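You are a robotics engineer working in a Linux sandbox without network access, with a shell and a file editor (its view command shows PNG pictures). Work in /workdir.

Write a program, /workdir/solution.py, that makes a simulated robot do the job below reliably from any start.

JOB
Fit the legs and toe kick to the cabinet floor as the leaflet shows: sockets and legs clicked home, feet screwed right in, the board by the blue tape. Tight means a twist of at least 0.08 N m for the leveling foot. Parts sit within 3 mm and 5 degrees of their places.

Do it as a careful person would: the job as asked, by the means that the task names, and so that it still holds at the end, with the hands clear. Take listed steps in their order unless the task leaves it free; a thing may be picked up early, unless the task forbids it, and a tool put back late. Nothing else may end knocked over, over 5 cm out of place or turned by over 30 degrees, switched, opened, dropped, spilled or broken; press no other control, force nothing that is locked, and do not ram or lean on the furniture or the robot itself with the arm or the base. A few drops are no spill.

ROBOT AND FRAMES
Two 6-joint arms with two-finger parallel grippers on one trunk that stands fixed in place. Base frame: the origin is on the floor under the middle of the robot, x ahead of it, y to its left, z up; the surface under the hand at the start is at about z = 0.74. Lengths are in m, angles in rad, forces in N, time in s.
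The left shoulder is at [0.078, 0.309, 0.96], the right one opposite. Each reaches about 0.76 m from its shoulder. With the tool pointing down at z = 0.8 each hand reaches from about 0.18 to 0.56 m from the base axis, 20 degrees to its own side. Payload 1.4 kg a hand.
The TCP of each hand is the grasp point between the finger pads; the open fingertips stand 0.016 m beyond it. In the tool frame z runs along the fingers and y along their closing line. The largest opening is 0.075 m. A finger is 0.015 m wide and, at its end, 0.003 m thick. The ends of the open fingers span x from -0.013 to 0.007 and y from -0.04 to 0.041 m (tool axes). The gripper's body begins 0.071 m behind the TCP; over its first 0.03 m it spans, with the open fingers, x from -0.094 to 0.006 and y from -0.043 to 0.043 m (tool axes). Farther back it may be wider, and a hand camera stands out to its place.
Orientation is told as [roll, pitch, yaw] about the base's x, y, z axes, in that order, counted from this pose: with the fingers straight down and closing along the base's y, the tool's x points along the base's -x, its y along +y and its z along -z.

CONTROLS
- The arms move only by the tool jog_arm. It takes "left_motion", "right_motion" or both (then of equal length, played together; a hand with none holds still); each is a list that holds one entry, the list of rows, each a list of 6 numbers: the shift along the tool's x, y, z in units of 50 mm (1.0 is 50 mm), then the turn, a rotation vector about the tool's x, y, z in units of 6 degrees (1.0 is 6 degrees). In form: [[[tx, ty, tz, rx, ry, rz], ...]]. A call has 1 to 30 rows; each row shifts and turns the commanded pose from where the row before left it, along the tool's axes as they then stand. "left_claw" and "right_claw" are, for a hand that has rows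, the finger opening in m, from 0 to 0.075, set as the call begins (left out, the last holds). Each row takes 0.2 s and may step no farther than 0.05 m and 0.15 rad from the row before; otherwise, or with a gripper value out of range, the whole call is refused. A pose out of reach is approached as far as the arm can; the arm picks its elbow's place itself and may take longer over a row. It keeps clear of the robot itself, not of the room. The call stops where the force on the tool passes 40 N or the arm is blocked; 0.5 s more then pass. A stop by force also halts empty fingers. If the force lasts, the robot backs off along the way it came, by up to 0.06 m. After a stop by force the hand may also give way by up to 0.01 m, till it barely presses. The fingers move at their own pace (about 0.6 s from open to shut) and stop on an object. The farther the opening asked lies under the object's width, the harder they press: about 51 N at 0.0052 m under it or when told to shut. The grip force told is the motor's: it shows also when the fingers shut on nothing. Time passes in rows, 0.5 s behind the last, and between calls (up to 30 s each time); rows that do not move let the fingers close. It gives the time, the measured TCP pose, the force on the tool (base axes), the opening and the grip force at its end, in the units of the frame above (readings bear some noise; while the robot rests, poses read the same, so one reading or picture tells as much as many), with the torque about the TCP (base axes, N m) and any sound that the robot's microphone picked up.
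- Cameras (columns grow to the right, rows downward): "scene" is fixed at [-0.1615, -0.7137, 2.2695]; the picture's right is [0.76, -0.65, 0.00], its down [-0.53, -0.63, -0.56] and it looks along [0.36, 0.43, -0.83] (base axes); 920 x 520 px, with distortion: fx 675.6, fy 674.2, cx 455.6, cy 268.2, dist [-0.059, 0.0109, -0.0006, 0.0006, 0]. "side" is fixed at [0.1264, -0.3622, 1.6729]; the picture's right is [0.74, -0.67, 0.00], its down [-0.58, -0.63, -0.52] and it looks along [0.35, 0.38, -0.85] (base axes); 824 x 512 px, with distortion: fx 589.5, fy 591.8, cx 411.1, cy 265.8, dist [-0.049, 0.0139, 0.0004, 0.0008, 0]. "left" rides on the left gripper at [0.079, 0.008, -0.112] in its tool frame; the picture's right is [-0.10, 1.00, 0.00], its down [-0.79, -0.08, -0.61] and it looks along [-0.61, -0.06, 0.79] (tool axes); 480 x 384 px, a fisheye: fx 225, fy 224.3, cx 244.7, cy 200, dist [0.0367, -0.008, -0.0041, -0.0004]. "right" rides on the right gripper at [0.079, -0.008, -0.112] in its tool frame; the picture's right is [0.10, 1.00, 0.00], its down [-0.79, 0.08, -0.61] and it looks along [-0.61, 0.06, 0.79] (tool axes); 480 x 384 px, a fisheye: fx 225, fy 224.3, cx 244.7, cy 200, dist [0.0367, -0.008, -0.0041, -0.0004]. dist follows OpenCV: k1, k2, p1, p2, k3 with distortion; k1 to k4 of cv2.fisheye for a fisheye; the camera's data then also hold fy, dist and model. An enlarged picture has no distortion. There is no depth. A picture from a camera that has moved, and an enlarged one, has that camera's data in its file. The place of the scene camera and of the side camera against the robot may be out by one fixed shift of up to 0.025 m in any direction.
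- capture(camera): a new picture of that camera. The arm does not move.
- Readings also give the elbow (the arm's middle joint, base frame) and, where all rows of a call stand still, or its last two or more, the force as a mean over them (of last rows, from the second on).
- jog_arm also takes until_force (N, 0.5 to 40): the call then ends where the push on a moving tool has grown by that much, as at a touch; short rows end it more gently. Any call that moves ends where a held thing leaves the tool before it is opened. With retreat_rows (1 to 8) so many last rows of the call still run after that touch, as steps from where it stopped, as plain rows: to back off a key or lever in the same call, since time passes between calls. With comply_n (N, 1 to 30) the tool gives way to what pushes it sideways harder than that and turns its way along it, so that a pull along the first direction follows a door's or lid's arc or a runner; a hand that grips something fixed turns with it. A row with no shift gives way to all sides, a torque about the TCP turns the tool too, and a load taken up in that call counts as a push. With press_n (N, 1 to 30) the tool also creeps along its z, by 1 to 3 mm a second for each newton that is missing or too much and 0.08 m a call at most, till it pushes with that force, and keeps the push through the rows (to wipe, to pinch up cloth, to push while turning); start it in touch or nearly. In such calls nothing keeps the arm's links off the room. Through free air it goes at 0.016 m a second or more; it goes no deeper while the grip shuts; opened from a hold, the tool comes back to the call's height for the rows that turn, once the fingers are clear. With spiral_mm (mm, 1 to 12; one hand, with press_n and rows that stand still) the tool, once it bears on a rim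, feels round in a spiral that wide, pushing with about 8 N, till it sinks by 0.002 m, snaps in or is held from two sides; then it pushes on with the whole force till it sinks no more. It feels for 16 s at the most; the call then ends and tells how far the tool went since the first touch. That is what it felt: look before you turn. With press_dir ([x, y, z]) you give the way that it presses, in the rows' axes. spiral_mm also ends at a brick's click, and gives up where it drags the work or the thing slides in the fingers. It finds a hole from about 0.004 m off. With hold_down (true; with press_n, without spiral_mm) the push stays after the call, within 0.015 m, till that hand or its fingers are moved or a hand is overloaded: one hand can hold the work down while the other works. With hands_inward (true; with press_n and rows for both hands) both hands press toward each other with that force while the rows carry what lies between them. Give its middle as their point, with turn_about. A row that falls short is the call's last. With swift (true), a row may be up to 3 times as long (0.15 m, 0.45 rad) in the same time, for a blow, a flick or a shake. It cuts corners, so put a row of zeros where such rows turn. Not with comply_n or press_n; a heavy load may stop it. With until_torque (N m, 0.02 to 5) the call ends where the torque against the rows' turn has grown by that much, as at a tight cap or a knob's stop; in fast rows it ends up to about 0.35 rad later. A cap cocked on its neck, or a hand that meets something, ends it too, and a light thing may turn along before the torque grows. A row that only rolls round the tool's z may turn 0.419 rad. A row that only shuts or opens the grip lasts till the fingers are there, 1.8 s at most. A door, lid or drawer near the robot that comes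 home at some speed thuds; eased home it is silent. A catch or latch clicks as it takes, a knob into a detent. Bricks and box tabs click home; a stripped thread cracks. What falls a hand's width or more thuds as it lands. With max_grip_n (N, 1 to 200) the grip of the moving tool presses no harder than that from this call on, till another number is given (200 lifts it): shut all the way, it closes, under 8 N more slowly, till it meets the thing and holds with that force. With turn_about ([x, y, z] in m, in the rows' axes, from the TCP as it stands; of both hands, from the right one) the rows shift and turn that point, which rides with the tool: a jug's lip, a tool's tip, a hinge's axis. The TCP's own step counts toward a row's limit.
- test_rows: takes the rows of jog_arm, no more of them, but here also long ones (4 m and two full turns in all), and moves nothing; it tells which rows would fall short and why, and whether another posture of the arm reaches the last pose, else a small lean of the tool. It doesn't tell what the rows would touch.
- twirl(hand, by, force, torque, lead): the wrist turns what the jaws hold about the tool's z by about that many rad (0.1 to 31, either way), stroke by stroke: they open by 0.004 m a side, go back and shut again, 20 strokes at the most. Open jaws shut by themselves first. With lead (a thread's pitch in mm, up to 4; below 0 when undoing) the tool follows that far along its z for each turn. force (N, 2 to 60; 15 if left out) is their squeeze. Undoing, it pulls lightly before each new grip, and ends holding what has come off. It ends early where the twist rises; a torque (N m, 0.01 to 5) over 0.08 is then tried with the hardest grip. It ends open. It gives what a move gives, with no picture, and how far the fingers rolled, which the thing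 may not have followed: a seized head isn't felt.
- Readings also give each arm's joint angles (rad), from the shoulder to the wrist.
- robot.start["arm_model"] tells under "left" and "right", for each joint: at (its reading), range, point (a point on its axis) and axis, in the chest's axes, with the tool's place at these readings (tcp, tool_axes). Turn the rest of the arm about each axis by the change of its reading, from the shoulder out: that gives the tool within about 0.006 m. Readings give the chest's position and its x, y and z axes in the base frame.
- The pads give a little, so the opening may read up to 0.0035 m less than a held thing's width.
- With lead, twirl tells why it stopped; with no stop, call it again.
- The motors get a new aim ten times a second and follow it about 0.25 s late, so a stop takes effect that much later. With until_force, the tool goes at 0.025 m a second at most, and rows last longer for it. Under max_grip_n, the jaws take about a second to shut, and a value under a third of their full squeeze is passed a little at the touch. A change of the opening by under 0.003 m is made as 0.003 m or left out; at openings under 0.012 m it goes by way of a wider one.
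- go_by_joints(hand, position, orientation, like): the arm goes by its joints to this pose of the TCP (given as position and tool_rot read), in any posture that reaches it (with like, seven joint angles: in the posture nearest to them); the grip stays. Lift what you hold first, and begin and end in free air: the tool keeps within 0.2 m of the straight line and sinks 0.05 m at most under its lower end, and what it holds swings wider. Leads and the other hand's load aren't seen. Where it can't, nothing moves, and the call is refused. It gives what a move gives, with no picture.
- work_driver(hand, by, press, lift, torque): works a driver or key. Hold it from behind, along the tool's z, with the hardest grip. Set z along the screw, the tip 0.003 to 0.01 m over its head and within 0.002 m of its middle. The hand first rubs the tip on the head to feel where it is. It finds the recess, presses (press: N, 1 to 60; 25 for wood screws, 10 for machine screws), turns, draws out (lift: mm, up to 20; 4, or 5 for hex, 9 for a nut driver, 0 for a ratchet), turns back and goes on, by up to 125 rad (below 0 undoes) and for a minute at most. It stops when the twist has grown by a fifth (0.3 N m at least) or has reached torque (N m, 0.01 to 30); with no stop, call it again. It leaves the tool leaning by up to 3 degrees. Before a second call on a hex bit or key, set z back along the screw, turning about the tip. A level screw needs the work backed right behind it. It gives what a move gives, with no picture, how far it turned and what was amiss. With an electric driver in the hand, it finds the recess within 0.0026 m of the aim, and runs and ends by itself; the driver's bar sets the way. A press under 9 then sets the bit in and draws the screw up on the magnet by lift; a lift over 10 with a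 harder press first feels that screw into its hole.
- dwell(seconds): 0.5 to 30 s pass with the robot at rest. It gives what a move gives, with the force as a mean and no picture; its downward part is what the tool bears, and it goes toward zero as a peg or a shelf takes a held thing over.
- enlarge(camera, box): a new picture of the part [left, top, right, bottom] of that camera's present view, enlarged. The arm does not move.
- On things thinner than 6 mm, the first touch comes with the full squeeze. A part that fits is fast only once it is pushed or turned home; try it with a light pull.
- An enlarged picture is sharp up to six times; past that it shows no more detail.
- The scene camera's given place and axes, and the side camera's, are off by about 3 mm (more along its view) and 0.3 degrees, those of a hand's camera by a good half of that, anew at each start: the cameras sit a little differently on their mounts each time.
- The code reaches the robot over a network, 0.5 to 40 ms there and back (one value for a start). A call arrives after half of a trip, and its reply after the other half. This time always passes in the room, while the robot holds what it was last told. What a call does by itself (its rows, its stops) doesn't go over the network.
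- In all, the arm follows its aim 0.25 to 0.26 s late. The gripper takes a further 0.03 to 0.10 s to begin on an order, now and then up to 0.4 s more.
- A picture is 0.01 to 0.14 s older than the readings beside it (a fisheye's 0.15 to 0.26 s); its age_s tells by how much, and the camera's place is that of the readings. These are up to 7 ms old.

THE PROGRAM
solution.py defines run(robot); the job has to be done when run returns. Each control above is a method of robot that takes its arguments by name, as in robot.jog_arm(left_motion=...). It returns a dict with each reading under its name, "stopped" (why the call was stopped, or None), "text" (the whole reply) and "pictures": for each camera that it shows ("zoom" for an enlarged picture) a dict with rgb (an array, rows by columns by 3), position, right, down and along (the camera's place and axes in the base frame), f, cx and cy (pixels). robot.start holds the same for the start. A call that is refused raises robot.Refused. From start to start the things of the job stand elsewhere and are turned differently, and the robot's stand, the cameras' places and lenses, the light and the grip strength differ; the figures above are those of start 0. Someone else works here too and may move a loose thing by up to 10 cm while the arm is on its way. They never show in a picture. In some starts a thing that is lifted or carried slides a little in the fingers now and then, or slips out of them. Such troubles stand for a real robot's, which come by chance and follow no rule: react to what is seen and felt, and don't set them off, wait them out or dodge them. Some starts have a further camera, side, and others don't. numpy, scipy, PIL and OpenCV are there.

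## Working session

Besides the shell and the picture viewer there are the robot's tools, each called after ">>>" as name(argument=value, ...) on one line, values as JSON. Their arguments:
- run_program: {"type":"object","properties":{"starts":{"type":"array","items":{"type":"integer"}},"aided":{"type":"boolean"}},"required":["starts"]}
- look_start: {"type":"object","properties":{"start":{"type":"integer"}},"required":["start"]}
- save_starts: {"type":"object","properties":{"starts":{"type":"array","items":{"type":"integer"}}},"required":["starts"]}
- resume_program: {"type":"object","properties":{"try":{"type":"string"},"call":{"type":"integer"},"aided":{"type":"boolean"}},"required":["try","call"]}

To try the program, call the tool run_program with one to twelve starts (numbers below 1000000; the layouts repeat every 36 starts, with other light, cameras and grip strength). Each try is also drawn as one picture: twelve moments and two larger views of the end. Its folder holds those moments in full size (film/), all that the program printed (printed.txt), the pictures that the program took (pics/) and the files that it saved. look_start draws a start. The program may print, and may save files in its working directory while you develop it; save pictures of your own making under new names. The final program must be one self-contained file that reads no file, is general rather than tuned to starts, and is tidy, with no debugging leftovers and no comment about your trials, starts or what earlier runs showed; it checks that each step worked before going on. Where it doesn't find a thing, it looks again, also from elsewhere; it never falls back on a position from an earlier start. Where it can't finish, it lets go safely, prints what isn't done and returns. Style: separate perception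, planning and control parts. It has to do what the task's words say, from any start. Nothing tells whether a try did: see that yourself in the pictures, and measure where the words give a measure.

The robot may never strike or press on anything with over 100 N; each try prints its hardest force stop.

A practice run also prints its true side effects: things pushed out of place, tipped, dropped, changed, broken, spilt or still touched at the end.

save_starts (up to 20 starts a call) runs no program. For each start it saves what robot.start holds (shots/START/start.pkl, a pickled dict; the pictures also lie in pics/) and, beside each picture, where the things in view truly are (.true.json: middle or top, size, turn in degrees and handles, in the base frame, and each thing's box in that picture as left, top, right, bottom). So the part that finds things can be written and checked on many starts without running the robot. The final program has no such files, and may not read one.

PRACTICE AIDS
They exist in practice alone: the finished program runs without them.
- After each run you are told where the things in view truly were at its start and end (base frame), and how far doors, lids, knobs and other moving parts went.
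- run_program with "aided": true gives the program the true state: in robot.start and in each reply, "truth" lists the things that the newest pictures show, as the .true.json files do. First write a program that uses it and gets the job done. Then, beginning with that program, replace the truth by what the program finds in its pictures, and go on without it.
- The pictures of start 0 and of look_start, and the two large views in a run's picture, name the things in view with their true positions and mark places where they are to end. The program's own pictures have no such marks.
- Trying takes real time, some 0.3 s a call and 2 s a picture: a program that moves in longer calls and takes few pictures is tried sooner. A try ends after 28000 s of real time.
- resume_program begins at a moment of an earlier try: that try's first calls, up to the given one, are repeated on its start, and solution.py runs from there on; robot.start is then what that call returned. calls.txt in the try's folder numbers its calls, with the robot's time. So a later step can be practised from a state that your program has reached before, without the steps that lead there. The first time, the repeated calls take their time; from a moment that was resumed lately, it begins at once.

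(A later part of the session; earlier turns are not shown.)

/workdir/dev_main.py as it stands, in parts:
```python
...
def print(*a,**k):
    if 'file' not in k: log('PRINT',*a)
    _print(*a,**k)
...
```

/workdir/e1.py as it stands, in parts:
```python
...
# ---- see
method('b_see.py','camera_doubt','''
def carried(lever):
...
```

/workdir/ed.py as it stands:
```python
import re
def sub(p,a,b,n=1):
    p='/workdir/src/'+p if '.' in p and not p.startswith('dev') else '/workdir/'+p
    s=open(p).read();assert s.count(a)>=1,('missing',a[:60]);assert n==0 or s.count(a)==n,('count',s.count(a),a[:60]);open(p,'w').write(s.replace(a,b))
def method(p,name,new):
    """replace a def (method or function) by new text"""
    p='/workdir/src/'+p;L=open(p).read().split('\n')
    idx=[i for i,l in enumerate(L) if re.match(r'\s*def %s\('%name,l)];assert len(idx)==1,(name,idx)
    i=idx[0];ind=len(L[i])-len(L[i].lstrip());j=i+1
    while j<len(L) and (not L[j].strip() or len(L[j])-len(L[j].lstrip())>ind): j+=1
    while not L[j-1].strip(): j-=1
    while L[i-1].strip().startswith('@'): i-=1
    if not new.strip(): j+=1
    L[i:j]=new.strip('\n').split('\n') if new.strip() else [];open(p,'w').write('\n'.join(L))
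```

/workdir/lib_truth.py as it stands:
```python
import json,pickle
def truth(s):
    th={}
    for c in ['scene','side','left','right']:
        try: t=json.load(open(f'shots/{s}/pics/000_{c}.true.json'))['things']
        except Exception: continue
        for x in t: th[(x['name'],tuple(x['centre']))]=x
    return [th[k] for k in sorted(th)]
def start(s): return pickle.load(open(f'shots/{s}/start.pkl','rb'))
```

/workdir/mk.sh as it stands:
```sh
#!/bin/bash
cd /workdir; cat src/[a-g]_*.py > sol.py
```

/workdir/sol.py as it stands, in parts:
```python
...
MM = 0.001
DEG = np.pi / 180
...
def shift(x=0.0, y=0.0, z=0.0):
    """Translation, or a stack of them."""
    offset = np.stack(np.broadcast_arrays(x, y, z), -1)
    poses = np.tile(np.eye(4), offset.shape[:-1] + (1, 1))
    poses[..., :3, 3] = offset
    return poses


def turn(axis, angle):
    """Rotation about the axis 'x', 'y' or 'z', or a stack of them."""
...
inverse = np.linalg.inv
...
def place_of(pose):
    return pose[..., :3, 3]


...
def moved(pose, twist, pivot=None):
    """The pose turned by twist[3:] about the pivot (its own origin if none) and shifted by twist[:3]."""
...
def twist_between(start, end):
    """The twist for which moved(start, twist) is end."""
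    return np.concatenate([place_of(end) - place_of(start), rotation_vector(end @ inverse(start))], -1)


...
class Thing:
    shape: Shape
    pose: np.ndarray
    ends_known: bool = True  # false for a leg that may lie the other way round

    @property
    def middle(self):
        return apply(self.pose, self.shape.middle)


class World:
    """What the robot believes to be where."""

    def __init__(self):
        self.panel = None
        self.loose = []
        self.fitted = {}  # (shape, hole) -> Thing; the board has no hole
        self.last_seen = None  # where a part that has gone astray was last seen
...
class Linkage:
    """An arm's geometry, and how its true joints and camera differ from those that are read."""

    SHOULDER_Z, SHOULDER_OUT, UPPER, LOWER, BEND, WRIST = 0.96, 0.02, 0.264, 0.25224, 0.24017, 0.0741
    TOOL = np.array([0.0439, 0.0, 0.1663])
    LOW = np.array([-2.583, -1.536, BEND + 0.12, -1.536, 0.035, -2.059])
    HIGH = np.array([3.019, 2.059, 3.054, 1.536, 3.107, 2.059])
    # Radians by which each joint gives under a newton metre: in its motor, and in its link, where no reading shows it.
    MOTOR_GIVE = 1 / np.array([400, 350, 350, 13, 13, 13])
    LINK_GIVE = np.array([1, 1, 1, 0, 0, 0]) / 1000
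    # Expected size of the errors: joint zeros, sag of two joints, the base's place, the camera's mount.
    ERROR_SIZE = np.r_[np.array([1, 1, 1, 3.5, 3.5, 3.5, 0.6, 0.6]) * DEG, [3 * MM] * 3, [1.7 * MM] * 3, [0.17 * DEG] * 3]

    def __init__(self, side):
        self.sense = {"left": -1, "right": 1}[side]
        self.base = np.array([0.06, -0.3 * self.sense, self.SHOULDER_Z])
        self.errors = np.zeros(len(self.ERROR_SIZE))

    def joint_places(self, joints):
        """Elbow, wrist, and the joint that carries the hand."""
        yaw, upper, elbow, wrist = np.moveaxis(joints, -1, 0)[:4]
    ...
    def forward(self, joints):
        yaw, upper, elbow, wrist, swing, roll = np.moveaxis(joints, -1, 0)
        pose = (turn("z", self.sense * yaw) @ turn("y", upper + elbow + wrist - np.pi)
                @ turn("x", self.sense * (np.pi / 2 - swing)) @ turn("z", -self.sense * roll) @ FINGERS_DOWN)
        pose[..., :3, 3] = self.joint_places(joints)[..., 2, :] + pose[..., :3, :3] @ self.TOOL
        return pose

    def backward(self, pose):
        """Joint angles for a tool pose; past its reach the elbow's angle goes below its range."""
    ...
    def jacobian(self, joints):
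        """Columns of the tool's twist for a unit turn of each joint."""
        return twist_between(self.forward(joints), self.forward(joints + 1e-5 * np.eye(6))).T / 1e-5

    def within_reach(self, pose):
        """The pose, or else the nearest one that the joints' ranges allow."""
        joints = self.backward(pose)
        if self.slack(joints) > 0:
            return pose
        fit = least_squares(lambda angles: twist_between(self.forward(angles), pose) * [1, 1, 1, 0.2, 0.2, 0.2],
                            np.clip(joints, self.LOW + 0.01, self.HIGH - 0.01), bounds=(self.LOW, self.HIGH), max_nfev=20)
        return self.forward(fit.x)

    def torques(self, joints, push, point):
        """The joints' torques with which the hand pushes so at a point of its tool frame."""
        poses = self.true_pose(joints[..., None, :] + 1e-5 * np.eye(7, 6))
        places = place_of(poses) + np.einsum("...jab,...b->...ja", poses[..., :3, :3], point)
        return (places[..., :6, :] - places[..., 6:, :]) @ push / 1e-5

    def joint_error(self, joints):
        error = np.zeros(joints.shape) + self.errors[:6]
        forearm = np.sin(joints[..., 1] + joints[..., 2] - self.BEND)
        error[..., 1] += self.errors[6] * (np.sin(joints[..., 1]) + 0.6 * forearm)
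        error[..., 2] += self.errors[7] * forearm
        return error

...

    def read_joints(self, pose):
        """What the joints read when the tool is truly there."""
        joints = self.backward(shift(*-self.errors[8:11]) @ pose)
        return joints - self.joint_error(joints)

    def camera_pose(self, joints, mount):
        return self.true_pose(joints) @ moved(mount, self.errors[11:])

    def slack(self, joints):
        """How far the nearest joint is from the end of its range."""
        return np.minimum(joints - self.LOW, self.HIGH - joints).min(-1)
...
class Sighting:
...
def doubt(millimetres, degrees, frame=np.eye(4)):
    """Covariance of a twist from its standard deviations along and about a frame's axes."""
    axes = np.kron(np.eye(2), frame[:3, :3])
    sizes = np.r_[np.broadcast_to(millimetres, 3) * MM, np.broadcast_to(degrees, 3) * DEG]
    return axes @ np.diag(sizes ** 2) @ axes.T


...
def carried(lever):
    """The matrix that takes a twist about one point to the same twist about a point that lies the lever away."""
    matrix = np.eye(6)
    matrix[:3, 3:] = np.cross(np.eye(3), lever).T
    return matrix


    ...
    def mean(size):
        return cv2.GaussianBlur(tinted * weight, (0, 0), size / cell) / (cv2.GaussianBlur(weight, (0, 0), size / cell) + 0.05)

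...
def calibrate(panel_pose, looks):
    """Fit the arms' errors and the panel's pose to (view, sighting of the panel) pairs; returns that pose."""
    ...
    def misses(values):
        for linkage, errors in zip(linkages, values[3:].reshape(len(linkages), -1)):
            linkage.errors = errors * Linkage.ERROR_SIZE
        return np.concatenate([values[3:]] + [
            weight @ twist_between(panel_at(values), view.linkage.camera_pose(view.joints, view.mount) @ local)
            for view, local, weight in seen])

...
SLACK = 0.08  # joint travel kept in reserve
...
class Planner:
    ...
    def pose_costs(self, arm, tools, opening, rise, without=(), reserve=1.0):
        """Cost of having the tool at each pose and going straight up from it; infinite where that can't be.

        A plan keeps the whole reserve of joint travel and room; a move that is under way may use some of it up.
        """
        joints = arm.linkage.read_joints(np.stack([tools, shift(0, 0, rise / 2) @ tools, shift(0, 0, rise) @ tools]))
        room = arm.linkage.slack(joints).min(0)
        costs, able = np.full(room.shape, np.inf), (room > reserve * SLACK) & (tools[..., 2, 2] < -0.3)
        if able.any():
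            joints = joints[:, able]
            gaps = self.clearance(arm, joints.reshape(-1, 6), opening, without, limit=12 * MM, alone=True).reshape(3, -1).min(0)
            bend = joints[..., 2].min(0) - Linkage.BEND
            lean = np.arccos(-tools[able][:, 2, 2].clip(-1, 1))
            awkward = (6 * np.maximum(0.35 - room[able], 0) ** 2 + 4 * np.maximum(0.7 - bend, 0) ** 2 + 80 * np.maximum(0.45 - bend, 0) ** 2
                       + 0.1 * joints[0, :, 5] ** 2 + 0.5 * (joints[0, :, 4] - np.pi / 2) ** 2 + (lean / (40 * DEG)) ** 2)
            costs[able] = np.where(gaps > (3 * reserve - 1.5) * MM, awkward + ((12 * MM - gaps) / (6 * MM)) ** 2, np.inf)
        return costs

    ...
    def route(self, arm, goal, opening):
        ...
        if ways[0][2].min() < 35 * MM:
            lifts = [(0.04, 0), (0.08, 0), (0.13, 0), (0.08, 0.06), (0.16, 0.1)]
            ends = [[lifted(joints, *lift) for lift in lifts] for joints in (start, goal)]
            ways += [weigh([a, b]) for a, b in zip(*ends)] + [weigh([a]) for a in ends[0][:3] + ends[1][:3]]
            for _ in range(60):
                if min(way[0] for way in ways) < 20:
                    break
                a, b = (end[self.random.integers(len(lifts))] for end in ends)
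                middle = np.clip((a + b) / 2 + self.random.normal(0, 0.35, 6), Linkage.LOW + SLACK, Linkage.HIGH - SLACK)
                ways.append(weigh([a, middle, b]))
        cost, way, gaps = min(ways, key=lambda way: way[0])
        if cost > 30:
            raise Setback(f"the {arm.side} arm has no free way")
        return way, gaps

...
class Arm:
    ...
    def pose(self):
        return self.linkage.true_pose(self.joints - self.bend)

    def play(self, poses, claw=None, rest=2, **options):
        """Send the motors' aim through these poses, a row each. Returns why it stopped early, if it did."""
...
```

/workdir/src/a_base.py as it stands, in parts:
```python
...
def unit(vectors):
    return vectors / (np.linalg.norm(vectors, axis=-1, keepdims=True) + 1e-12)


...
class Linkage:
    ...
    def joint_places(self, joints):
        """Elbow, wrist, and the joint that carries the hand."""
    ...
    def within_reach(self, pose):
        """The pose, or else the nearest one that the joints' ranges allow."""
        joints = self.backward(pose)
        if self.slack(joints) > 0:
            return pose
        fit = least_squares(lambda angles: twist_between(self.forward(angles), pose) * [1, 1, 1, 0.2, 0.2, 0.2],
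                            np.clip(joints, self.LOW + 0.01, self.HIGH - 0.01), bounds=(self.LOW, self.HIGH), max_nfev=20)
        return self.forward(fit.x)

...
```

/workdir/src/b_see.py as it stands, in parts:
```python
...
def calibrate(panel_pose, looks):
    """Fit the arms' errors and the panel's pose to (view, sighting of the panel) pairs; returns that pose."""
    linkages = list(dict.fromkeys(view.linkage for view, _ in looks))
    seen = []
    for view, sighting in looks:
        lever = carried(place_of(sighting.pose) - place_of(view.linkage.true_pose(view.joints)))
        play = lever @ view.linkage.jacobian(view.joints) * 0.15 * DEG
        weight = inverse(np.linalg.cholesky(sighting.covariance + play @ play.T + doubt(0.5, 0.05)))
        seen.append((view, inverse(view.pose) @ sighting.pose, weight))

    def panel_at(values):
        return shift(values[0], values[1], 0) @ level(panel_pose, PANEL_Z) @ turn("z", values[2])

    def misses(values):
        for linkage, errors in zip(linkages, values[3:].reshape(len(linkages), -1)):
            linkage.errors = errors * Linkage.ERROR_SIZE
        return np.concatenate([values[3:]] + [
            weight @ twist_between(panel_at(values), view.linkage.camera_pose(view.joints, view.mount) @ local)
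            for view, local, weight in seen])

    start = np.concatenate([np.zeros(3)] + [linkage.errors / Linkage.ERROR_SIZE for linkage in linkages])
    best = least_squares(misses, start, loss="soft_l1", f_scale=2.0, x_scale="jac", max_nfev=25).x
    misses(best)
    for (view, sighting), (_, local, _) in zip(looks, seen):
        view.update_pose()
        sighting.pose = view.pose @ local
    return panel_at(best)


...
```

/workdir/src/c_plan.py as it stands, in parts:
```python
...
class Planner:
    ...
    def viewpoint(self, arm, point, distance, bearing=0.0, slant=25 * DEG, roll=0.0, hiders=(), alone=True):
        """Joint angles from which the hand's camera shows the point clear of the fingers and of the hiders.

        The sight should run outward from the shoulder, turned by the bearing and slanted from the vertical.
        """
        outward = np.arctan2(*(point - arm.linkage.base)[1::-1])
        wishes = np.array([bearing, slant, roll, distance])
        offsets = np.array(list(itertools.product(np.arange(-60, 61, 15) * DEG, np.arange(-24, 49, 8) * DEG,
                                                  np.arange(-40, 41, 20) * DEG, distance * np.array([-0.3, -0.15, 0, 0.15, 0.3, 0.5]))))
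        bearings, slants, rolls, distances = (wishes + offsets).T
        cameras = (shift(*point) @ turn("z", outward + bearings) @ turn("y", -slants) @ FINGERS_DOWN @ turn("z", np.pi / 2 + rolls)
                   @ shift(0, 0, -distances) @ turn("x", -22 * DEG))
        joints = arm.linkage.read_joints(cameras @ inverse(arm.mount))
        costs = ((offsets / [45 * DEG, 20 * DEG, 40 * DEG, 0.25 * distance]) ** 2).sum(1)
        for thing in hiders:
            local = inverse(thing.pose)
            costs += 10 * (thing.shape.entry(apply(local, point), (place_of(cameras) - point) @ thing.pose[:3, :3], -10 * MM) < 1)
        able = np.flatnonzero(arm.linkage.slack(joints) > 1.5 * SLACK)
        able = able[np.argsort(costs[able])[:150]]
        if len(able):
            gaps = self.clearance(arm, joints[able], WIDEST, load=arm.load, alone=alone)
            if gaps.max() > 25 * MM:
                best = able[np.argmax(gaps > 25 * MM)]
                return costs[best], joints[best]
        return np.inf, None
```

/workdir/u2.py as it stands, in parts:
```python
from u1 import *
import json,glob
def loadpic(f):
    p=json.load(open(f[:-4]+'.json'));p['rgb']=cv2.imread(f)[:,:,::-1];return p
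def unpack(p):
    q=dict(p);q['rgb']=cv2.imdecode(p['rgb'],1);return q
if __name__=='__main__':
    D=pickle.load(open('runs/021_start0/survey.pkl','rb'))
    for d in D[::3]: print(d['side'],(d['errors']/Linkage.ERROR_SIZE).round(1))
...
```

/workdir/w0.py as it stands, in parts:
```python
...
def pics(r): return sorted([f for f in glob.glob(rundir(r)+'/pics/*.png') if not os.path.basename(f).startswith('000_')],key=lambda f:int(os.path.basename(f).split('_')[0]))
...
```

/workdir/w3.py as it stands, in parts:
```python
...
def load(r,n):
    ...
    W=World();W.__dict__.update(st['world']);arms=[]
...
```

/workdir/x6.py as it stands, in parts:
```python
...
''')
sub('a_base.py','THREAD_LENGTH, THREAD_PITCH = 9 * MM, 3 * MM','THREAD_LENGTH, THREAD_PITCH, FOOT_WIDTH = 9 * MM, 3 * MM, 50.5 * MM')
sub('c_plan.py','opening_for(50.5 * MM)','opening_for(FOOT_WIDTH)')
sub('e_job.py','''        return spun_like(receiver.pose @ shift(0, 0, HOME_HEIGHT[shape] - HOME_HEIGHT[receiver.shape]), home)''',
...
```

```bash
cd /workdir; cat > e2.py <<'E'
from ed import *
sub('a_base.py',"""    LOW = np.array([-2.583, -1.536, BEND + 0.12, -1.536, 0.035, -2.059])
    HIGH = np.array([3.019, 2.059, 3.054, 1.536, 3.107, 2.059])
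""","""    LOW = np.array([-2.583, -1.536, BEND + 0.12, -1.536, 0.035, -2.059])
    HIGH = np.array([3.019, 2.059, 2.97, 1.536, 3.107, 2.059])
    FOLD = np.array([0, -0.49, 1, -0.51, 0, 0])  # bends the elbow so that the hand draws straight in
""")
sub('a_base.py',"""    # Expected size of the errors: joint zeros, sag of two joints, the base's place, the camera's mount.
    ERROR_SIZE = np.r_[np.array([1, 1, 1, 3.5, 3.5, 3.5, 0.6, 0.6]) * DEG, [3 * MM] * 3, [1.7 * MM] * 3, [0.17 * DEG] * 3]
""","""    # Expected size of the errors: joint zeros, sag of two joints, a shift of the whole, the camera's mount.
    ERROR_SIZE = np.r_[np.array([0.7, 0.8, 0.8, 4, 3, 3.5, 0.6, 0.6]) * DEG, np.array([25, 15, 12, 1.7, 1.7, 1.7]) * MM, [0.17 * DEG] * 3]
    USUAL = np.array([0.3, 0.6, 1.75, 0.8, np.pi / 2, 0.3])  # in such a posture they nearly cancel at the fingers
""")
method('a_base.py','true_pose','''
    @property
    def straightest(self):
        """The elbow's bend at which the arm reaches farthest: the greater its errors, the sooner it falls short."""
        return np.sqrt(abs(self.errors[8]) / 0.135)

    def true_pose(self, joints):
        """Where the tool is when the joints read so."""
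        bend = joints[..., 2:3] - self.BEND
        fold = np.sqrt(bend ** 2 + self.straightest ** 4 / (bend ** 2 + 0.02)) - np.abs(bend)
        return shift(*self.errors[8:11]) @ self.forward(joints + self.joint_error(joints) + fold * self.FOLD)
''')
method('a_base.py','read_joints','''
    def read_joints(self, pose):
        """What the joints read when the tool is truly there."""
        joints = self.backward(shift(*-self.errors[8:11]) @ pose)
        joints = joints - self.joint_error(joints)
        folded = joints[..., 2:3] - self.BEND
        half = (np.maximum(folded, 0) ** 2 + 0.02) / 2
        bend = np.sqrt(np.maximum(half + np.sqrt(np.maximum(half ** 2 - self.straightest ** 4, 0)) - 0.02, 0))
        return joints + np.minimum(bend - folded, 0) * self.FOLD
''')
method('a_base.py','slack','''
    @property
    def low(self):
        return np.maximum(self.LOW, [-9, -9, self.BEND + 1.05 * self.straightest, -9, -9, -9])

    def slack(self, joints):
        """How far the nearest joint is from the end of its range."""
        return np.minimum(joints - self.low, self.HIGH - joints).min(-1)
''')
sub('a_base.py',"np.clip(joints, self.LOW + 0.01, self.HIGH - 0.01), bounds=(self.LOW, self.HIGH)","np.clip(joints, self.low + 0.01, self.HIGH - 0.01), bounds=(self.low, self.HIGH)")
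sub('b_see.py',"""        return np.concatenate([values[3:]] + [
""","""        usual = [place_of(linkage.true_pose(Linkage.USUAL) - linkage.forward(Linkage.USUAL)) / (5 * MM) for linkage in linkages]
        return np.concatenate([values[3:]] + usual + [
""")
sub('c_plan.py',"4 * np.maximum(0.7 - bend, 0) ** 2","8 * np.maximum(0.8 - bend, 0) ** 2")
sub('c_plan.py',"Linkage.LOW + SLACK, Linkage.HIGH - SLACK","linkage.low + SLACK, Linkage.HIGH - SLACK")
E
python e2.py; ./mk.sh; cat u1.py | head -20; cat > x19.py <<'E'
from u1 import *
import sol
np.set_printoptions(precision=1,suppress=True,linewidth=200)
L=Linkage('right');print(place_of(L.forward(L.USUAL)),L.forward(L.USUAL)[:3,:3])
for cx in (0,10,29):
  L.errors[8]=-cx*MM
  for b in (.3,.5,.7,1,2):
    q=L.USUAL.copy();q[2]=b+L.BEND;p=L.true_pose(q);print(cx,b,((place_of(p)-place_of(L.forward(q)))/MM),(L.read_joints(p)-q)*1000,L.slack(q)>0)
D=pickle.load(open('cal2.pkl','rb'))
class V:
    def update_pose(s): s.pose=s.linkage.camera_pose(s.joints,s.mount)
for s,d in D.items():
    if 'fit' not in d: continue
    Ls={h:Linkage(h) for h in('left','right')};looks=[]
    for x in d['rows']:
        v=V();v.linkage=Ls[x['side']];v.joints=x['joints'];v.mount=x['mount'];v.update_pose()
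        looks.append((v,Sighting(v.pose@x['local'],x['cov'],1,1,1)))
    P=calibrate(d['Pb'],looks);P=calibrate(P,looks)
    t=twist_between(d['P'],P)
    r=np.array([twist_between(P,g.pose) for v,g in looks])
    print(s,t[:2]/MM,'%.1f'%(t[5]/DEG),'rms',np.sqrt((r[:,:3]**2).mean(0))/MM,'max %.1f'%(np.abs(r[:,:3]).max()/MM),[ (L.errors[8]/MM).round() for L in Ls.values()],[(e[8]/MM).round() for e in d['fit'].values()])
    if s in(47,23):
        for (v,g),x in zip(looks,r):
            if v.linkage.sense>0: print('    ',np.round(v.joints*57.3),x[:3]/MM,x[3:]/DEG)
E
OMP_NUM_THREADS=1 python x19.py
```

```text
from sol import *
import pickle,time
from lib_truth import *
np.set_printoptions(precision=4,suppress=True,linewidth=200)
def tool_pose(r,h):
    T=np.eye(4);T[:3,:3]=Rotation.from_euler('xyz',r[h+'_tool_rot']).as_matrix();T=T@FINGERS_DOWN;T[:3,3]=r[h+'_position'];return T
def cam_pose(p):
    T=np.eye(4);T[:3,:3]=Rotation.from_matrix(np.c_[p['right'],p['down'],p['along']]).as_matrix();T[:3,3]=p['position'];return T
def mkview(p,r,h,L=None):
    L=L or Linkage(h);T=tool_pose(r,h);return View(p,L,inverse(T)@cam_pose(p),r[h+"_width"])
def draw(v,items,k=1):
    im=cv2.resize(v.rgb[:,:,::-1].astype(np.uint8),None,fx=k,fy=k,interpolation=cv2.INTER_CUBIC)
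    cs,_=cv2.findContours(cv2.resize((v.open>0).astype(np.uint8),None,fx=k,fy=k,interpolation=cv2.INTER_NEAREST),cv2.RETR_LIST,cv2.CHAIN_APPROX_NONE);cv2.drawContours(im,cs,-1,(255,128,0),1)
    for sh,T,oth in items:
        o=Outline(v,sh,T,oth)
        for u,b in zip(o.pixels,o.border): cv2.circle(im,tuple((((u+.5)*k-.5)*16).astype(int).tolist()),14,(0,255,0) if b else (0,255,255),-1,cv2.LINE_AA,4)
    return im
def sheet(ims,n,name):
    h=max(i.shape[0] for i in ims);w=max(i.shape[1] for i in ims)
    ims=[cv2.copyMakeBorder(i,0,h-i.shape[0],0,w-i.shape[1],0) for i in ims];ims+=[ims[0]*0]*(-len(ims)%n)
[ 0.4 -0.2  0.8] [[-1. -0. -0.]
 [ 0.  1. -0.]
 [ 0. -0. -1.]]
0 0.3 [0. 0. 0.] [ 0. -0.  0. -0.  0.  0.] True
0 0.5 [0. 0. 0.] [ 0.  0. -0.  0.  0. -0.] True
0 0.7 [0. 0. 0.] [ 0. -0.  0. -0.  0.  0.] True
0 1 [0. 0. 0.] [ 0.  0. -0.  0.  0. -0.] True
0 2 [0. 0. 0.] [-0. -0.  0. -0.  0. -0.] True
10 0.3 [-12.1  -0.7  -2.3] [-0.  0. -0.  0.  0. -0.] True
10 0.5 [-10.9  -0.3  -0.8] [ 0. -0. -0.  0.  0. -0.] True
10 0.7 [-10.5  -0.2  -0.4] [-0. -0.  0. -0.  0. -0.] True
10 1 [-10.3  -0.1  -0.1] [-0.  0. -0. -0.  0. -0.] True
10 2 [-10.1  -0.    0. ] [ 0. -0.  0. -0.  0.  0.] True
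29 0.3 [-46.6  -5.5 -19.3] [   0.  -162.7  332.1 -169.4    0.     0. ] False
29 0.5 [-36.9  -2.4  -7.1] [ 0.  0. -0.  0.  0.  0.] True
29 0.7 [-33.5  -1.4  -3.3] [ 0. -0.  0. -0.  0.  0.] True
29 1 [-31.4  -0.7  -1.3] [-0. -0.  0. -0.  0. -0.] True
29 2 [-29.6  -0.2   0. ] [ 0. -0.  0. -0.  0.  0.] True
3 [-0.4 -1. ] -0.1 rms [1.  0.6 0.6] max 2.1 [np.float64(10.0), np.float64(8.0)] [np.float64(12.0), np.float64(9.0)]
4 [ 3.2 -1.1] -0.2 rms [1.3 0.9 1.1] max 3.0 [np.float64(-5.0), np.float64(-12.0)] [np.float64(-7.0), np.float64(-15.0)]
25 [-0.5 -0.2] -0.5 rms [0.8 0.8 0.8] max 2.2 [np.float64(21.0), np.float64(8.0)] [np.float64(22.0), np.float64(11.0)]
38 [ 1.5 -0.7] -0.0 rms [1.2 0.9 1.3] max 2.9 [np.float64(-3.0), np.float64(-3.0)] [np.float64(-3.0), np.float64(-5.0)]
42 [0.4 0.5] 0.0 rms [1.2 1.1 1.2] max 3.4 [np.float64(12.0), np.float64(8.0)] [np.float64(14.0), np.float64(6.0)]
44 [1.7 1.4] 0.2 rms [1.  0.8 0.8] max 2.5 [np.float64(-10.0), np.float64(7.0)] [np.float64(-10.0), np.float64(4.0)]
46 [ 1.  -1.3] -0.5 rms [1.3 0.9 1. ] max 3.9 [np.float64(4.0), np.float64(1.0)] [np.float64(3.0), np.float64(3.0)]
47 [ 5.3 -0.3] 1.6 rms [ 5.7  6.7 11.2] max 47.1 [np.float64(-13.0), np.float64(-7.0)] [np.float64(-16.0), np.float64(-31.0)]
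     [57. 44. 36. 78. 90.  5.] [ 2.3 -1.1  0.9] [-0.  -0.2 -0.1]
     [ 54.  40.  59.  64.  86. -65.] [-0.4 -1.6 -1.8] [-0.  -0.1 -0. ]
     [53. 37. 65. 61. 93. 67.] [ 0.4 -0.6 -1.1] [ 0.  0. -0.]
     [ 52.  19. 108.  18.  90.   1.] [-2.9 -1.5 -5.6] [-0.4 -0.  -0.2]
     [39. 59. 34. 76. 69. 50.] [ -9.   -3.5 -10.4] [-0.7  1.6 -0.1]
     [ 68.  47.  58.  62. 106. -85.] [-0.2  0.7  2.7] [-0.  -0.1  0.2]
     [46. 62. 31. 76. 83. 15.] [0.5 2.9 4.3] [ 0.7 -0.   0.2]
     [44. 26. 86. 53. 89.  1.] [22.5 28.7 47.1] [ 4.  -3.9  0. ]
51 [ 4.3 -1.2] -0.1 rms [1.1 0.9 0.8] max 2.1 [np.float64(-1.0), np.float64(-6.0)] [np.float64(-2.0), np.float64(-10.0)]
57 [7.1 3.4] -0.3 rms [1.  1.  0.9] max 2.5 [np.float64(-19.0), np.float64(6.0)] [np.float64(-29.0), np.float64(1.0)]
63 [ 0.1 -1.2] -0.8 rms [1.1 0.8 1. ] max 2.8 [np.float64(4.0), np.float64(-1.0)] [np.float64(2.0), np.float64(5.0)]
64 [1.  1.9] -0.8 rms [0.9 0.8 0.6] max 2.4 [np.float64(-7.0), np.float64(11.0)] [np.float64(-8.0), np.float64(13.0)]
0 [0.1 0.7] 0.7 rms [1.  0.8 0.9] max 2.4 [np.float64(-5.0), np.float64(-6.0)] [np.float64(-1.0), np.float64(-11.0)]
21 [13.9  3.5] -0.9 rms [1.9 1.1 2. ] max 7.7 [np.float64(-11.0), np.float64(12.0)] [np.float64(-29.0), np.float64(2.0)]
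23 [1.4 2.4] -0.5 rms [6.2 3.9 6.9] max 29.1 [np.float64(-4.0), np.float64(14.0)] [np.float64(-3.0), np.float64(14.0)]
     [44. 27. 63. 68. 90.  5.] [ 1.1 -0.9  1.2] [-0.1 -0.1 -0.1]
     [ 46.  36.  61.  64.  89. -57.] [0.3 2.1 0.4] [ 0.1 -0.   0.2]
     [37. 35. 65. 62. 86. 69.] [ 0.  -0.3  0.1] [ 0.1  0.1 -0.1]
     [ 39.   8. 123.   7.  87.   5.] [1.1 3.2 5.5] [ 0.4 -0.3  0.2]
     [26. 55. 39. 75. 69. 54.] [2.4 1.1 1.9] [ 0.2 -0.4  0.1]
     [ 56.  58.  33.  78. 105. -43.] [-0.4  0.7  1.5] [0.2 0.1 0.1]
     [43. 61. 31. 77. 93. -9.] [-0.8 -1.2 -1.4] [-0.3  0.2  0. ]
     [28. 15. 99. 42. 87.  5.] [-26.5 -15.8 -29.1] [-2.   3.6  0. ]
27 [ 1.2 -1. ] -0.7 rms [1.1 0.9 1.1] max 2.8 [np.float64(4.0), np.float64(-0.0)] [np.float64(2.0), np.float64(3.0)]
5 [-0.5 -2.5] -0.2 rms [1.4 0.7 0.9] max 2.8 [np.float64(11.0), np.float64(-7.0)] [np.float64(13.0), np.float64(-6.0)]
```

```bash
cd /workdir; cat > x20.py <<'E'
from u1 import *
import sol
np.set_printoptions(precision=1,suppress=True,linewidth=200)
D=pickle.load(open('cal2.pkl','rb'))
SZ=Linkage.ERROR_SIZE
def tp(L,q,mode):
    e=L.errors;c=e[8:11]
    if mode[0]=='fold':
        K,eps=mode[1:];b=q[2]-L.BEND;k=abs(e[8])/K
        return shift(*c)@L.forward(q+L.joint_error(q)+(np.sqrt(b*b+k*k/(b*b+eps))-abs(b))*L.FOLD)
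    qq=q+L.joint_error(q);J=L.jacobian(qq);return L.forward(qq+J.T@np.linalg.solve(J@J.T+mode[1]**2*np.eye(6),np.r_[c,0,0,0]))
for s in (21,57,25,42,5,4):
  d=D[s]
  for mode in [('fold',9,.02),('fold',.135,.02),('fold',.135,.1),('fold',.135,.3),('dls',.01),('dls',.02),('dls',.03),('dls',.05)]:
    out=[]
    for h in('left','right'):
        L=Linkage(h);rows=[x for x in d['rows'] if x['side']==h];Wt=[]
        for x in rows:
            lever=carried(place_of(x['believed'])-place_of(L.true_pose(x['joints'])));play=lever@L.jacobian(x['joints'])*.1*DEG
            Wt.append(inverse(np.linalg.cholesky(x['cov']+play@play.T+doubt(.5,.05))))
        def f(v):
            L.errors=v[3:]*SZ;P=shift(v[0]*.5*MM,v[1]*.5*MM,0)@d['P']@turn('z',v[2]*.3*DEG)
            return np.concatenate([v]+[w@twist_between(P,tp(L,x['joints'],mode)@moved(x['mount'],L.errors[11:])@x['local']) for x,w in zip(rows,Wt)])
        r=least_squares(f,np.r_[0,0,0,d['fit'][h]/SZ],loss='soft_l1',f_scale=2,max_nfev=8);f(r.x)
        out.append('%s cost %5.1f cx %4.0f minb %.2f'%(h,r.cost,L.errors[8]/MM,min(x['joints'][2]-L.BEND for x in rows)))
    print(s,mode,*out)
E
OMP_NUM_THREADS=1 python x20.py
```

```text
21 ('fold', 9, 0.02) left cost  27.2 cx  -29 minb 0.32 right cost   9.0 cx    3 minb 0.65
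21 ('fold', 0.135, 0.02) left cost  56.3 cx  -19 minb 0.32 right cost   9.0 cx    3 minb 0.65
21 ('fold', 0.135, 0.1) left cost  46.2 cx  -23 minb 0.32 right cost   9.0 cx    3 minb 0.65
21 ('fold', 0.135, 0.3) left cost  36.7 cx  -26 minb 0.32 right cost   9.0 cx    3 minb 0.65
21 ('dls', 0.01) left cost  34.6 cx  -28 minb 0.32 right cost   9.0 cx    3 minb 0.65
21 ('dls', 0.02) left cost  28.3 cx  -29 minb 0.32 right cost   9.1 cx    3 minb 0.65
21 ('dls', 0.03) left cost  22.2 cx  -31 minb 0.32 right cost   9.3 cx    2 minb 0.65
21 ('dls', 0.05) left cost  22.9 cx  -33 minb 0.32 right cost   9.9 cx    2 minb 0.65
57 ('fold', 9, 0.02) left cost  14.8 cx  -29 minb 0.37 right cost  12.5 cx    1 minb 0.66
57 ('fold', 0.135, 0.02) left cost  18.3 cx  -22 minb 0.37 right cost  12.5 cx    1 minb 0.66
57 ('fold', 0.135, 0.1) left cost  13.2 cx  -25 minb 0.37 right cost  12.5 cx    1 minb 0.66
57 ('fold', 0.135, 0.3) left cost  11.2 cx  -27 minb 0.37 right cost  12.5 cx    1 minb 0.66
57 ('dls', 0.01) left cost  11.7 cx  -27 minb 0.37 right cost  12.5 cx    1 minb 0.66
57 ('dls', 0.02) left cost  12.3 cx  -29 minb 0.37 right cost  12.6 cx    1 minb 0.66
57 ('dls', 0.03) left cost  19.0 cx  -30 minb 0.37 right cost  12.8 cx    1 minb 0.66
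57 ('dls', 0.05) left cost  37.6 cx  -31 minb 0.37 right cost  13.2 cx    0 minb 0.66
25 ('fold', 9, 0.02) left cost  16.1 cx   21 minb 1.25 right cost   7.7 cx   11 minb 0.80
25 ('fold', 0.135, 0.02) left cost  16.1 cx   22 minb 1.25 right cost   7.9 cx   11 minb 0.80
25 ('fold', 0.135, 0.1) left cost  16.1 cx   22 minb 1.25 right cost   7.9 cx   11 minb 0.80
25 ('fold', 0.135, 0.3) left cost  16.1 cx   22 minb 1.25 right cost   7.8 cx   11 minb 0.80
25 ('dls', 0.01) left cost  15.3 cx   21 minb 1.25 right cost   8.0 cx   11 minb 0.80
25 ('dls', 0.02) left cost  15.1 cx   21 minb 1.25 right cost   8.2 cx   11 minb 0.80
25 ('dls', 0.03) left cost  14.9 cx   22 minb 1.25 right cost   8.6 cx   11 minb 0.80
25 ('dls', 0.05) left cost  15.2 cx   23 minb 1.25 right cost   9.9 cx   11 minb 0.80
42 ('fold', 9, 0.02) left cost  28.5 cx   13 minb 1.22 right cost  12.4 cx    6 minb 0.62
42 ('fold', 0.135, 0.02) left cost  28.2 cx   13 minb 1.22 right cost  12.5 cx    6 minb 0.62
42 ('fold', 0.135, 0.1) left cost  28.2 cx   13 minb 1.22 right cost  12.5 cx    6 minb 0.62
42 ('fold', 0.135, 0.3) left cost  28.2 cx   13 minb 1.22 right cost  12.5 cx    6 minb 0.62
42 ('dls', 0.01) left cost  26.0 cx   13 minb 1.22 right cost  12.6 cx    6 minb 0.62
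42 ('dls', 0.02) left cost  25.9 cx   13 minb 1.22 right cost  12.8 cx    6 minb 0.62
42 ('dls', 0.03) left cost  25.8 cx   13 minb 1.22 right cost  13.1 cx    6 minb 0.62
42 ('dls', 0.05) left cost  26.0 cx   14 minb 1.22 right cost  13.6 cx    5 minb 0.62
5 ('fold', 9, 0.02) left cost  18.1 cx   12 minb 0.71 right cost   8.5 cx   -7 minb 0.32
5 ('fold', 0.135, 0.02) left cost  18.5 cx   12 minb 0.71 right cost   8.7 cx   -6 minb 0.32
5 ('fold', 0.135, 0.1) left cost  18.4 cx   12 minb 0.71 right cost   8.6 cx   -6 minb 0.32
5 ('fold', 0.135, 0.3) left cost  18.3 cx   12 minb 0.71 right cost   8.6 cx   -6 minb 0.32
5 ('dls', 0.01) left cost  18.2 cx   12 minb 0.71 right cost   8.6 cx   -6 minb 0.32
5 ('dls', 0.02) left cost  18.4 cx   12 minb 0.71 right cost   8.5 cx   -7 minb 0.32
5 ('dls', 0.03) left cost  18.8 cx   12 minb 0.71 right cost   8.5 cx   -8 minb 0.32
5 ('dls', 0.05) left cost  20.0 cx   12 minb 0.71 right cost   8.7 cx   -8 minb 0.32
4 ('fold', 9, 0.02) left cost  13.8 cx   -8 minb 0.87 right cost  13.8 cx  -15 minb 0.75
4 ('fold', 0.135, 0.02) left cost  13.7 cx   -8 minb 0.87 right cost  14.5 cx  -13 minb 0.75
4 ('fold', 0.135, 0.1) left cost  13.7 cx   -8 minb 0.87 right cost  14.4 cx  -14 minb 0.75
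4 ('fold', 0.135, 0.3) left cost  13.8 cx   -8 minb 0.87 right cost  14.2 cx  -14 minb 0.75
4 ('dls', 0.01) left cost  13.8 cx   -8 minb 0.87 right cost  14.3 cx  -14 minb 0.75
4 ('dls', 0.02) left cost  13.8 cx   -8 minb 0.87 right cost  13.9 cx  -15 minb 0.75
4 ('dls', 0.03) left cost  13.9 cx   -8 minb 0.87 right cost  13.4 cx  -16 minb 0.75
4 ('dls', 0.05) left cost  14.4 cx   -9 minb 0.87 right cost  12.8 cx  -18 minb 0.75
```

```bash
cd /workdir; cat > e2.py <<'E'
from ed import *
method('a_base.py','straightest','''
    def straightest(self, joints):
        """The elbow's bend at which the arm reaches farthest: the greater its errors that way, the sooner it falls short."""
        outward = unit(self.joint_places(joints)[..., 1, :] - self.base)
        return np.sqrt(np.abs(outward @ self.errors[8:11]) / 0.135)[..., None]
''')
sub('a_base.py',"self.straightest ** 4 / (bend ** 2 + 0.02)","self.straightest(joints) ** 4 / (bend ** 2 + 0.05)")
sub('a_base.py',"""        half = (np.maximum(folded, 0) ** 2 + 0.02) / 2
        bend = np.sqrt(np.maximum(half + np.sqrt(np.maximum(half ** 2 - self.straightest ** 4, 0)) - 0.02, 0))
""","""        half = (np.maximum(folded, 0) ** 2 + 0.05) / 2
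        bend = np.sqrt(np.maximum(half + np.sqrt(np.maximum(half ** 2 - self.straightest(joints) ** 4, 0)) - 0.05, 0))
""")
method('a_base.py','low','''
    def low(self, joints):
        """The lower ends of the joints' useful ranges near that posture."""
        return np.maximum(self.LOW, np.where(self.FOLD == 1, self.BEND + self.straightest(joints), -np.inf))
''')
sub('a_base.py',"np.minimum(joints - self.low, ","np.minimum(joints - self.low(joints), ")
sub('a_base.py',"""        fit = least_squares(lambda angles""","""        low = self.low(joints)
        fit = least_squares(lambda angles""")
sub('a_base.py',"np.clip(joints, self.low + 0.01, self.HIGH - 0.01), bounds=(self.low, self.HIGH)","np.clip(joints, low + 0.01, self.HIGH - 0.01), bounds=(low, self.HIGH)")
sub('c_plan.py',"linkage.low + SLACK, Linkage.HIGH - SLACK","linkage.low(a) + SLACK, Linkage.HIGH - SLACK")
sub('c_plan.py',"""        for thing in hiders:
            local""","""        costs += 25 * np.maximum(Linkage.BEND + 0.75 - joints[:, 2], 0) ** 2
        for thing in hiders:
            local""")
sub('b_see.py','loss="soft_l1", f_scale=2.0','loss="cauchy", f_scale=3.0')
E
python e2.py; ./mk.sh; sed -i 's/^    if s in(47,23):/    if 0:/; s/\[ (L.errors\[8\]\/MM).round() for/[ int(L.errors[8]\/MM) for/; s/\[(e\[8\]\/MM).round() for/[int(e[8]\/MM) for/' x19.py; OMP_NUM_THREADS=1 python x19.py | tail -22
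```

```text
29 0.3 [-35.2  -1.9  -6.8] [ 0.  -4.7  9.7 -4.9  0.   0. ] False
29 0.5 [-32.8  -1.2  -3.4] [ 0.  0. -0.  0.  0.  0.] True
29 0.7 [-31.6  -0.8  -1.9] [ 0.  0. -0.  0.  0.  0.] True
29 1 [-30.7  -0.5  -0.9] [ 0.  0. -0.  0.  0. -0.] True
29 2 [-29.5  -0.2   0. ] [ 0. -0.  0. -0.  0.  0.] True
3 [-0.1 -1. ] -0.1 rms [1.  0.6 0.6] max 2.1 [10, 7] [11, 8]
4 [ 2.8 -0.6] -0.3 rms [1.3 0.9 1.1] max 2.9 [-4, -13] [-6, -15]
25 [-0.1 -0.2] -0.5 rms [0.8 0.9 0.8] max 2.2 [21, 8] [22, 11]
38 [ 1.5 -0.6] -0.0 rms [1.2 1.  1.3] max 2.9 [-3, -3] [-2, -4]
42 [0.1 0.3] 0.0 rms [1.2 1.1 1.2] max 3.4 [11, 7] [14, 5]
44 [1.6 1.4] 0.2 rms [1.  0.8 0.8] max 2.5 [-10, 7] [-9, 3]
46 [ 1.  -1.4] -0.5 rms [1.3 0.9 1. ] max 3.8 [4, 1] [3, 3]
47 [4.7 1.5] 1.1 rms [ 6.1  6.8 11.7] max 49.4 [-12, -11] [-16, -30]
51 [ 3.3 -1.2] -0.2 rms [1.1 1.  0.8] max 2.1 [-1, -8] [-1, -10]
57 [2.8 4. ] -0.0 rms [1.  0.9 0.8] max 2.4 [-24, 3] [-28, 0]
63 [ 0.  -1.2] -0.8 rms [1.1 0.8 1. ] max 2.9 [3, 0] [1, 4]
64 [1.4 2.1] -0.7 rms [0.9 0.8 0.6] max 2.4 [-6, 11] [-8, 13]
0 [-0.3  0.8] 0.7 rms [1.  0.8 0.9] max 2.4 [-5, -7] [-1, -11]
21 [8.3 3.3] -0.4 rms [1.8 1.1 2. ] max 7.8 [-18, 8] [-28, 2]
23 [2.5 3.6] -0.4 rms [6.4 4.  7.1] max 30.7 [-3, 15] [-3, 14]
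27 [ 1.1 -1.1] -0.7 rms [1.2 0.9 1.1] max 2.8 [3, 0] [1, 3]
5 [-0.6 -2.2] -0.3 rms [1.3 0.8 0.9] max 2.8 [11, -8] [13, -5]
```

```bash
cd /workdir; cat w0.py; cat lg.sh; head -40 runs/031_start21/log.txt | cut -c1-170; python -c "
from w0 import *
for t in truth(21): print(t)" 2>&1 | cut -c1-200 | head -30
```

```text
from u2 import *
import os
SHAPES={s.name:s for s in (CLIP_RING,CLIP_CHANNEL,PANEL,SOCKET,LEG,FOOT,CLIP,BOARD,LEAFLET,RACK,ROBOT_BEAM,HAND,LINK)}
def rundir(r): return glob.glob('/workdir/runs/%s*'%r)[0]
def pics(r): return sorted([f for f in glob.glob(rundir(r)+'/pics/*.png') if not os.path.basename(f).startswith('000_')],key=lambda f:int(os.path.basename(f).split('_')[0]))
def views(r): return pickle.load(open(rundir(r)+'/views.pkl','rb'))
def remake(r,d):
    L=Linkage(d['side']);L.errors=d['errors'];v=View(loadpic(pics(r)[d['pic']-1]),L,d['mount'],d['width'])
    return v,SHAPES[d['shape']],[Thing(SHAPES[n],p) for n,p in d['others']]
def show(r,ks,n=3,name='a',size=400):
    V=views(r);ims=[]
    for k in ks:
        ds=[d for d in V if d['pic']==k]
        if ds:
            X=[(remake(r,d),d) for d in ds];v=X[0][0][0];im=draw(v,[(x[1],d['pose'],x[2]) for x,d in X],size/v.size[1])
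        else: im=cv2.imread(pics(r)[k-1]);im=cv2.resize(im,None,fx=size/im.shape[0],fy=size/im.shape[0],interpolation=cv2.INTER_AREA)
        cv2.putText(im,str(k),(5,20),0,.7,(0,0,255),2);ims.append(im)
    sheet(ims,n,name)
if __name__=='__main__':
    import sys;show(sys.argv[1],eval(sys.argv[2]),*map(eval,sys.argv[3:4]),size=int(sys.argv[4]) if len(sys.argv)>4 else 400)
#!/bin/bash
# lg.sh run from to [see]
f=$(ls -d /workdir/runs/$1*|head -1)/log.txt
if [ -z "$4" ]; then awk -v a=$2 -v b=$3 '$1>=a && $1<=b' $f | grep -v -e " see " -e "CHECKP" -e back_off; else awk -v a=$2 -v b=$3 '$1>=a && $1<=b' $f; fi | sed -E 's/^ *([0-9]+) +[0-9.]+ +/\1 /; s/the force on the tool changed.*\| None/force/; s/^([0-9]+) ! .*(force)/\1 !\2/; s/ +/ /g; s/F\[ /F[/' | sed -E "s/socket\(/s(/g; s/leg\(/l(/g; s/foot\(/f(/g; s/clip\(/c(/g; s/cabinet floor/panel/; s/height_of_load/hgt/" | cut -c1-150
   2    0.0 find_panel
  38   69.4 find_board
  73  109.6 find_missing
 198  225.3 board@[669.1 52.8 780.6]/0 True
 198  225.3 socket@[563.1 365.1 759.7]/32 True
 198  225.3 socket@[481.3 327.8 761.3]/0 True
 198  225.3 socket@[397.7 384.1 760.5]/0 True
 198  225.3 leg@[479.5 391.1 779.5]/0 True
 198  225.3 socket@[651.6 321.4 761.2]/0 True
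 198  225.3 leg@[653.2 424.9 755.1]/90 True
 198  225.3 leg@[420.0 459.0 754.5]/90 False
 198  225.3 leg@[515.6 457.5 754.6]/90 True
 198  225.3 foot@[576.6 -251.4 756.8]/0 True
 198  225.3 foot@[386.8 -289.7 759.8]/0 True
 198  225.3 foot@[461.3 -212.3 758.4]/0 True
 198  225.3 foot@[377.4 -209.4 759.0]/0 True
 198  225.3 clip@[549.5 -399.7 754.4]/0 True
 198  225.3 panel [490.9 62.3 758.0] -96.5
 198  225.3 CHECKPOINT room
 198  225.3 pull_panel left
 202  238.7       see #148 cabinet floor m0.68 d0.68 v0.28 [5.4 -1.4 -0.3][-0.0 -0.4 0.0]
 204  240.3       see #149 cabinet floor m0.67 d0.67 v0.25 [0.8 -0.0 -0.4][-0.0 -0.1 0.0]
 206  242.5       ! 2 (left hand): the force on the tool changed by as much as w | None 
 210  252.1 check_panel
 213  259.4       see #150 cabinet floor m1.00 d1.00 v0.98 [5.1 -1.0 0.3][-0.0 -0.1 -0.7]
 213  259.4     check_panel > [464.3 64.2 758.3]-97.1
 213  259.4 CHECKPOINT socket left tape-side
 213  259.4 take left socket@[397.7 384.1 760.5]/0 c0.8 lean10 al10 final
 215  263.5       see #151 socket m0.92 d0.91 v0.95 [1.0 0.6 -1.0][0.0 0.0 0.0]
 217  265.9       see #152 socket m0.93 d0.93 v0.89 [-0.1 0.9 -0.2][0.1 -0.0 0.1]
 219  267.7       see #153 socket m0.93 d0.93 v0.89 [0.0 -0.3 -0.2][-0.0 -0.0 -0.0]
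 219  267.7     close_in > [0.1 1.3 0.2][-0.1 0.2 0.2]
 220  269.5     grip > w 40.3
 222  271.6       see #154 socket m0.93 d0.90 v0.59 [-0.1 0.8 0.5][-0.3 0.0 0.0]
 222  271.6    seat 0.0 True [-0.3 0.7 -0.4][0.1 0.2 -0.0]  T[-27.1 5.8 1.5] t2/0
 222  271.6 insert left left tape-side 0.5000
 225  275.8       see #156 cabinet floor m0.81 d0.81 v0.51 [2.3 -0.2 -0.4][-0.1 0.4 -0.0]
 226  275.8       see #157 socket m0.95 d0.76 v0.75 [-0.6 -0.5 -0.3][0.3 1.6 0.0]
 226  275.8       see #157 socket m0.95 d0.79 v0.74 [-0.7 -0.3 -0.2][-0.8 3.0 1.0]
 226  275.8     gauge > [-3.7 -0.4 35.0][0.0 -0.7 0.0] rl0.0 T:socket(1 -8 42 t2 y103)
{'name': 'cabinet floor', 'centre': [0.474, 0.074, 0.749], 'size': [0.41, 0.27, 0.018], 'yaw': -94.0, 'tilt': 0, 'foot_top_z': [0.74, 0.758], 'box': [279, 110, 458, 240]}
{'name': 'cabinet leg', 'centre': [0.391, 0.466, 0.756], 'size': [0.032, 0.032, 0.08], 'yaw': -110.0, 'tilt': 90, 'foot_top_z': [0.74, 0.772], 'box': [477, 165, 489, 182]}
{'name': 'cabinet leg', 'centre': [0.453, 0.401, 0.78], 'size': [0.032, 0.032, 0.08], 'yaw': -93.0, 'tilt': 0, 'foot_top_z': [0.74, 0.82], 'box': [458, 180, 479, 206]}
{'name': 'cabinet leg', 'centre': [0.486, 0.468, 0.756], 'size': [0.032, 0.032, 0.08], 'yaw': 16.0, 'tilt': 90, 'foot_top_z': [0.74, 0.772], 'box': [460, 184, 476, 211]}
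{'name': 'cabinet leg', 'centre': [0.625, 0.441, 0.756], 'size': [0.032, 0.032, 0.08], 'yaw': -10.0, 'tilt': 90, 'foot_top_z': [0.74, 0.772], 'box': [433, 219, 454, 243]}
{'name': 'leg socket', 'centre': [0.372, 0.391, 0.762], 'size': [0.054, 0.054, 0.043], 'yaw': 47.0, 'tilt': 0, 'foot_top_z': [0.74, 0.783], 'box': [464, 152, 484, 176]}
{'name': 'leg socket', 'centre': [0.458, 0.338, 0.763], 'size': [0.054, 0.054, 0.043], 'yaw': -90.0, 'tilt': 0, 'foot_top_z': [0.741, 0.784], 'box': [444, 179, 462, 200]}
{'name': 'leg socket', 'centre': [0.538, 0.379, 0.761], 'size': [0.054, 0.054, 0.043], 'yaw': 66.0, 'tilt': 32, 'foot_top_z': [0.726, 0.796], 'box': [440, 203, 456, 222]}
{'name': 'leg socket', 'centre': [0.628, 0.338, 0.763], 'size': [0.054, 0.054, 0.043], 'yaw': -90.0, 'tilt': 0, 'foot_top_z': [0.741, 0.784], 'box': [417, 225, 435, 245]}
{'name': 'leveling foot', 'centre': [0.372, -0.198, 0.759], 'size': [0.051, 0.051, 0.038], 'yaw': -90.0, 'tilt': 0, 'foot_top_z': [0.74, 0.778], 'box': [252, 125, 284, 157]}
{'name': 'leveling foot', 'centre': [0.385, -0.279, 0.759], 'size': [0.051, 0.051, 0.038], 'yaw': -120.0, 'tilt': 0, 'foot_top_z': [0.74, 0.778], 'box': [204, 131, 235, 163]}
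{'name': 'leveling foot', 'centre': [0.457, -0.198, 0.759], 'size': [0.051, 0.051, 0.038], 'yaw': -90.0, 'tilt': 0, 'foot_top_z': [0.74, 0.778], 'box': [250, 170, 279, 196]}
{'name': 'leveling foot', 'centre': [0.574, -0.233, 0.759], 'size': [0.051, 0.051, 0.038], 'yaw': -171.0, 'tilt': 0, 'foot_top_z': [0.74, 0.778], 'box': [231, 215, 255, 238]}
{'name': 'toe kick board', 'centre': [0.668, 0.07, 0.784], 'size': [0.41, 0.012, 0.088], 'yaw': -90.0, 'tilt': 0, 'foot_top_z': [0.74, 0.828], 'box': [279, 237, 419, 275]}
{'name': 'toe kick clip', 'centre': [0.539, -0.381, 0.755], 'size': [0.051, 0.074, 0.03], 'yaw': 81.0, 'tilt': 0, 'foot_top_z': [0.74, 0.77]}
{'name': 'toe kick clip', 'centre': [0.761, -0.188, 0.755], 'size': [0.051, 0.074, 0.03], 'yaw': 15.0, 'tilt': 0, 'foot_top_z': [0.74, 0.77], 'box': [243, 262, 271, 277]}
```

```bash
cd /workdir; python - <<'E'
from w0 import *
P=pics('031_start21')
print([(i+1,os.path.basename(f)[:-4].split('_')[-1][0]) for i,f in enumerate(P[:75]) if 'zoom' not in f])
E
python w0.py 031_start21 "list(range(33,45))" 4 330
```

```text
[(1, 'l'), (2, 'r'), (3, 'l'), (4, 'l'), (5, 'l'), (6, 'l'), (7, 'l'), (8, 'l'), (9, 'l'), (10, 'l'), (11, 'l'), (12, 'r'), (13, 'r'), (14, 'r'), (15, 'r'), (16, 'r'), (17, 'r'), (18, 'r'), (19, 'r'), (20, 'l'), (21, 'l'), (22, 'l'), (31, 'l'), (32, 'r'), (43, 'r'), (47, 'l'), (57, 'l'), (66, 'r'), (72, 'r'), (73, 'l')]
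```

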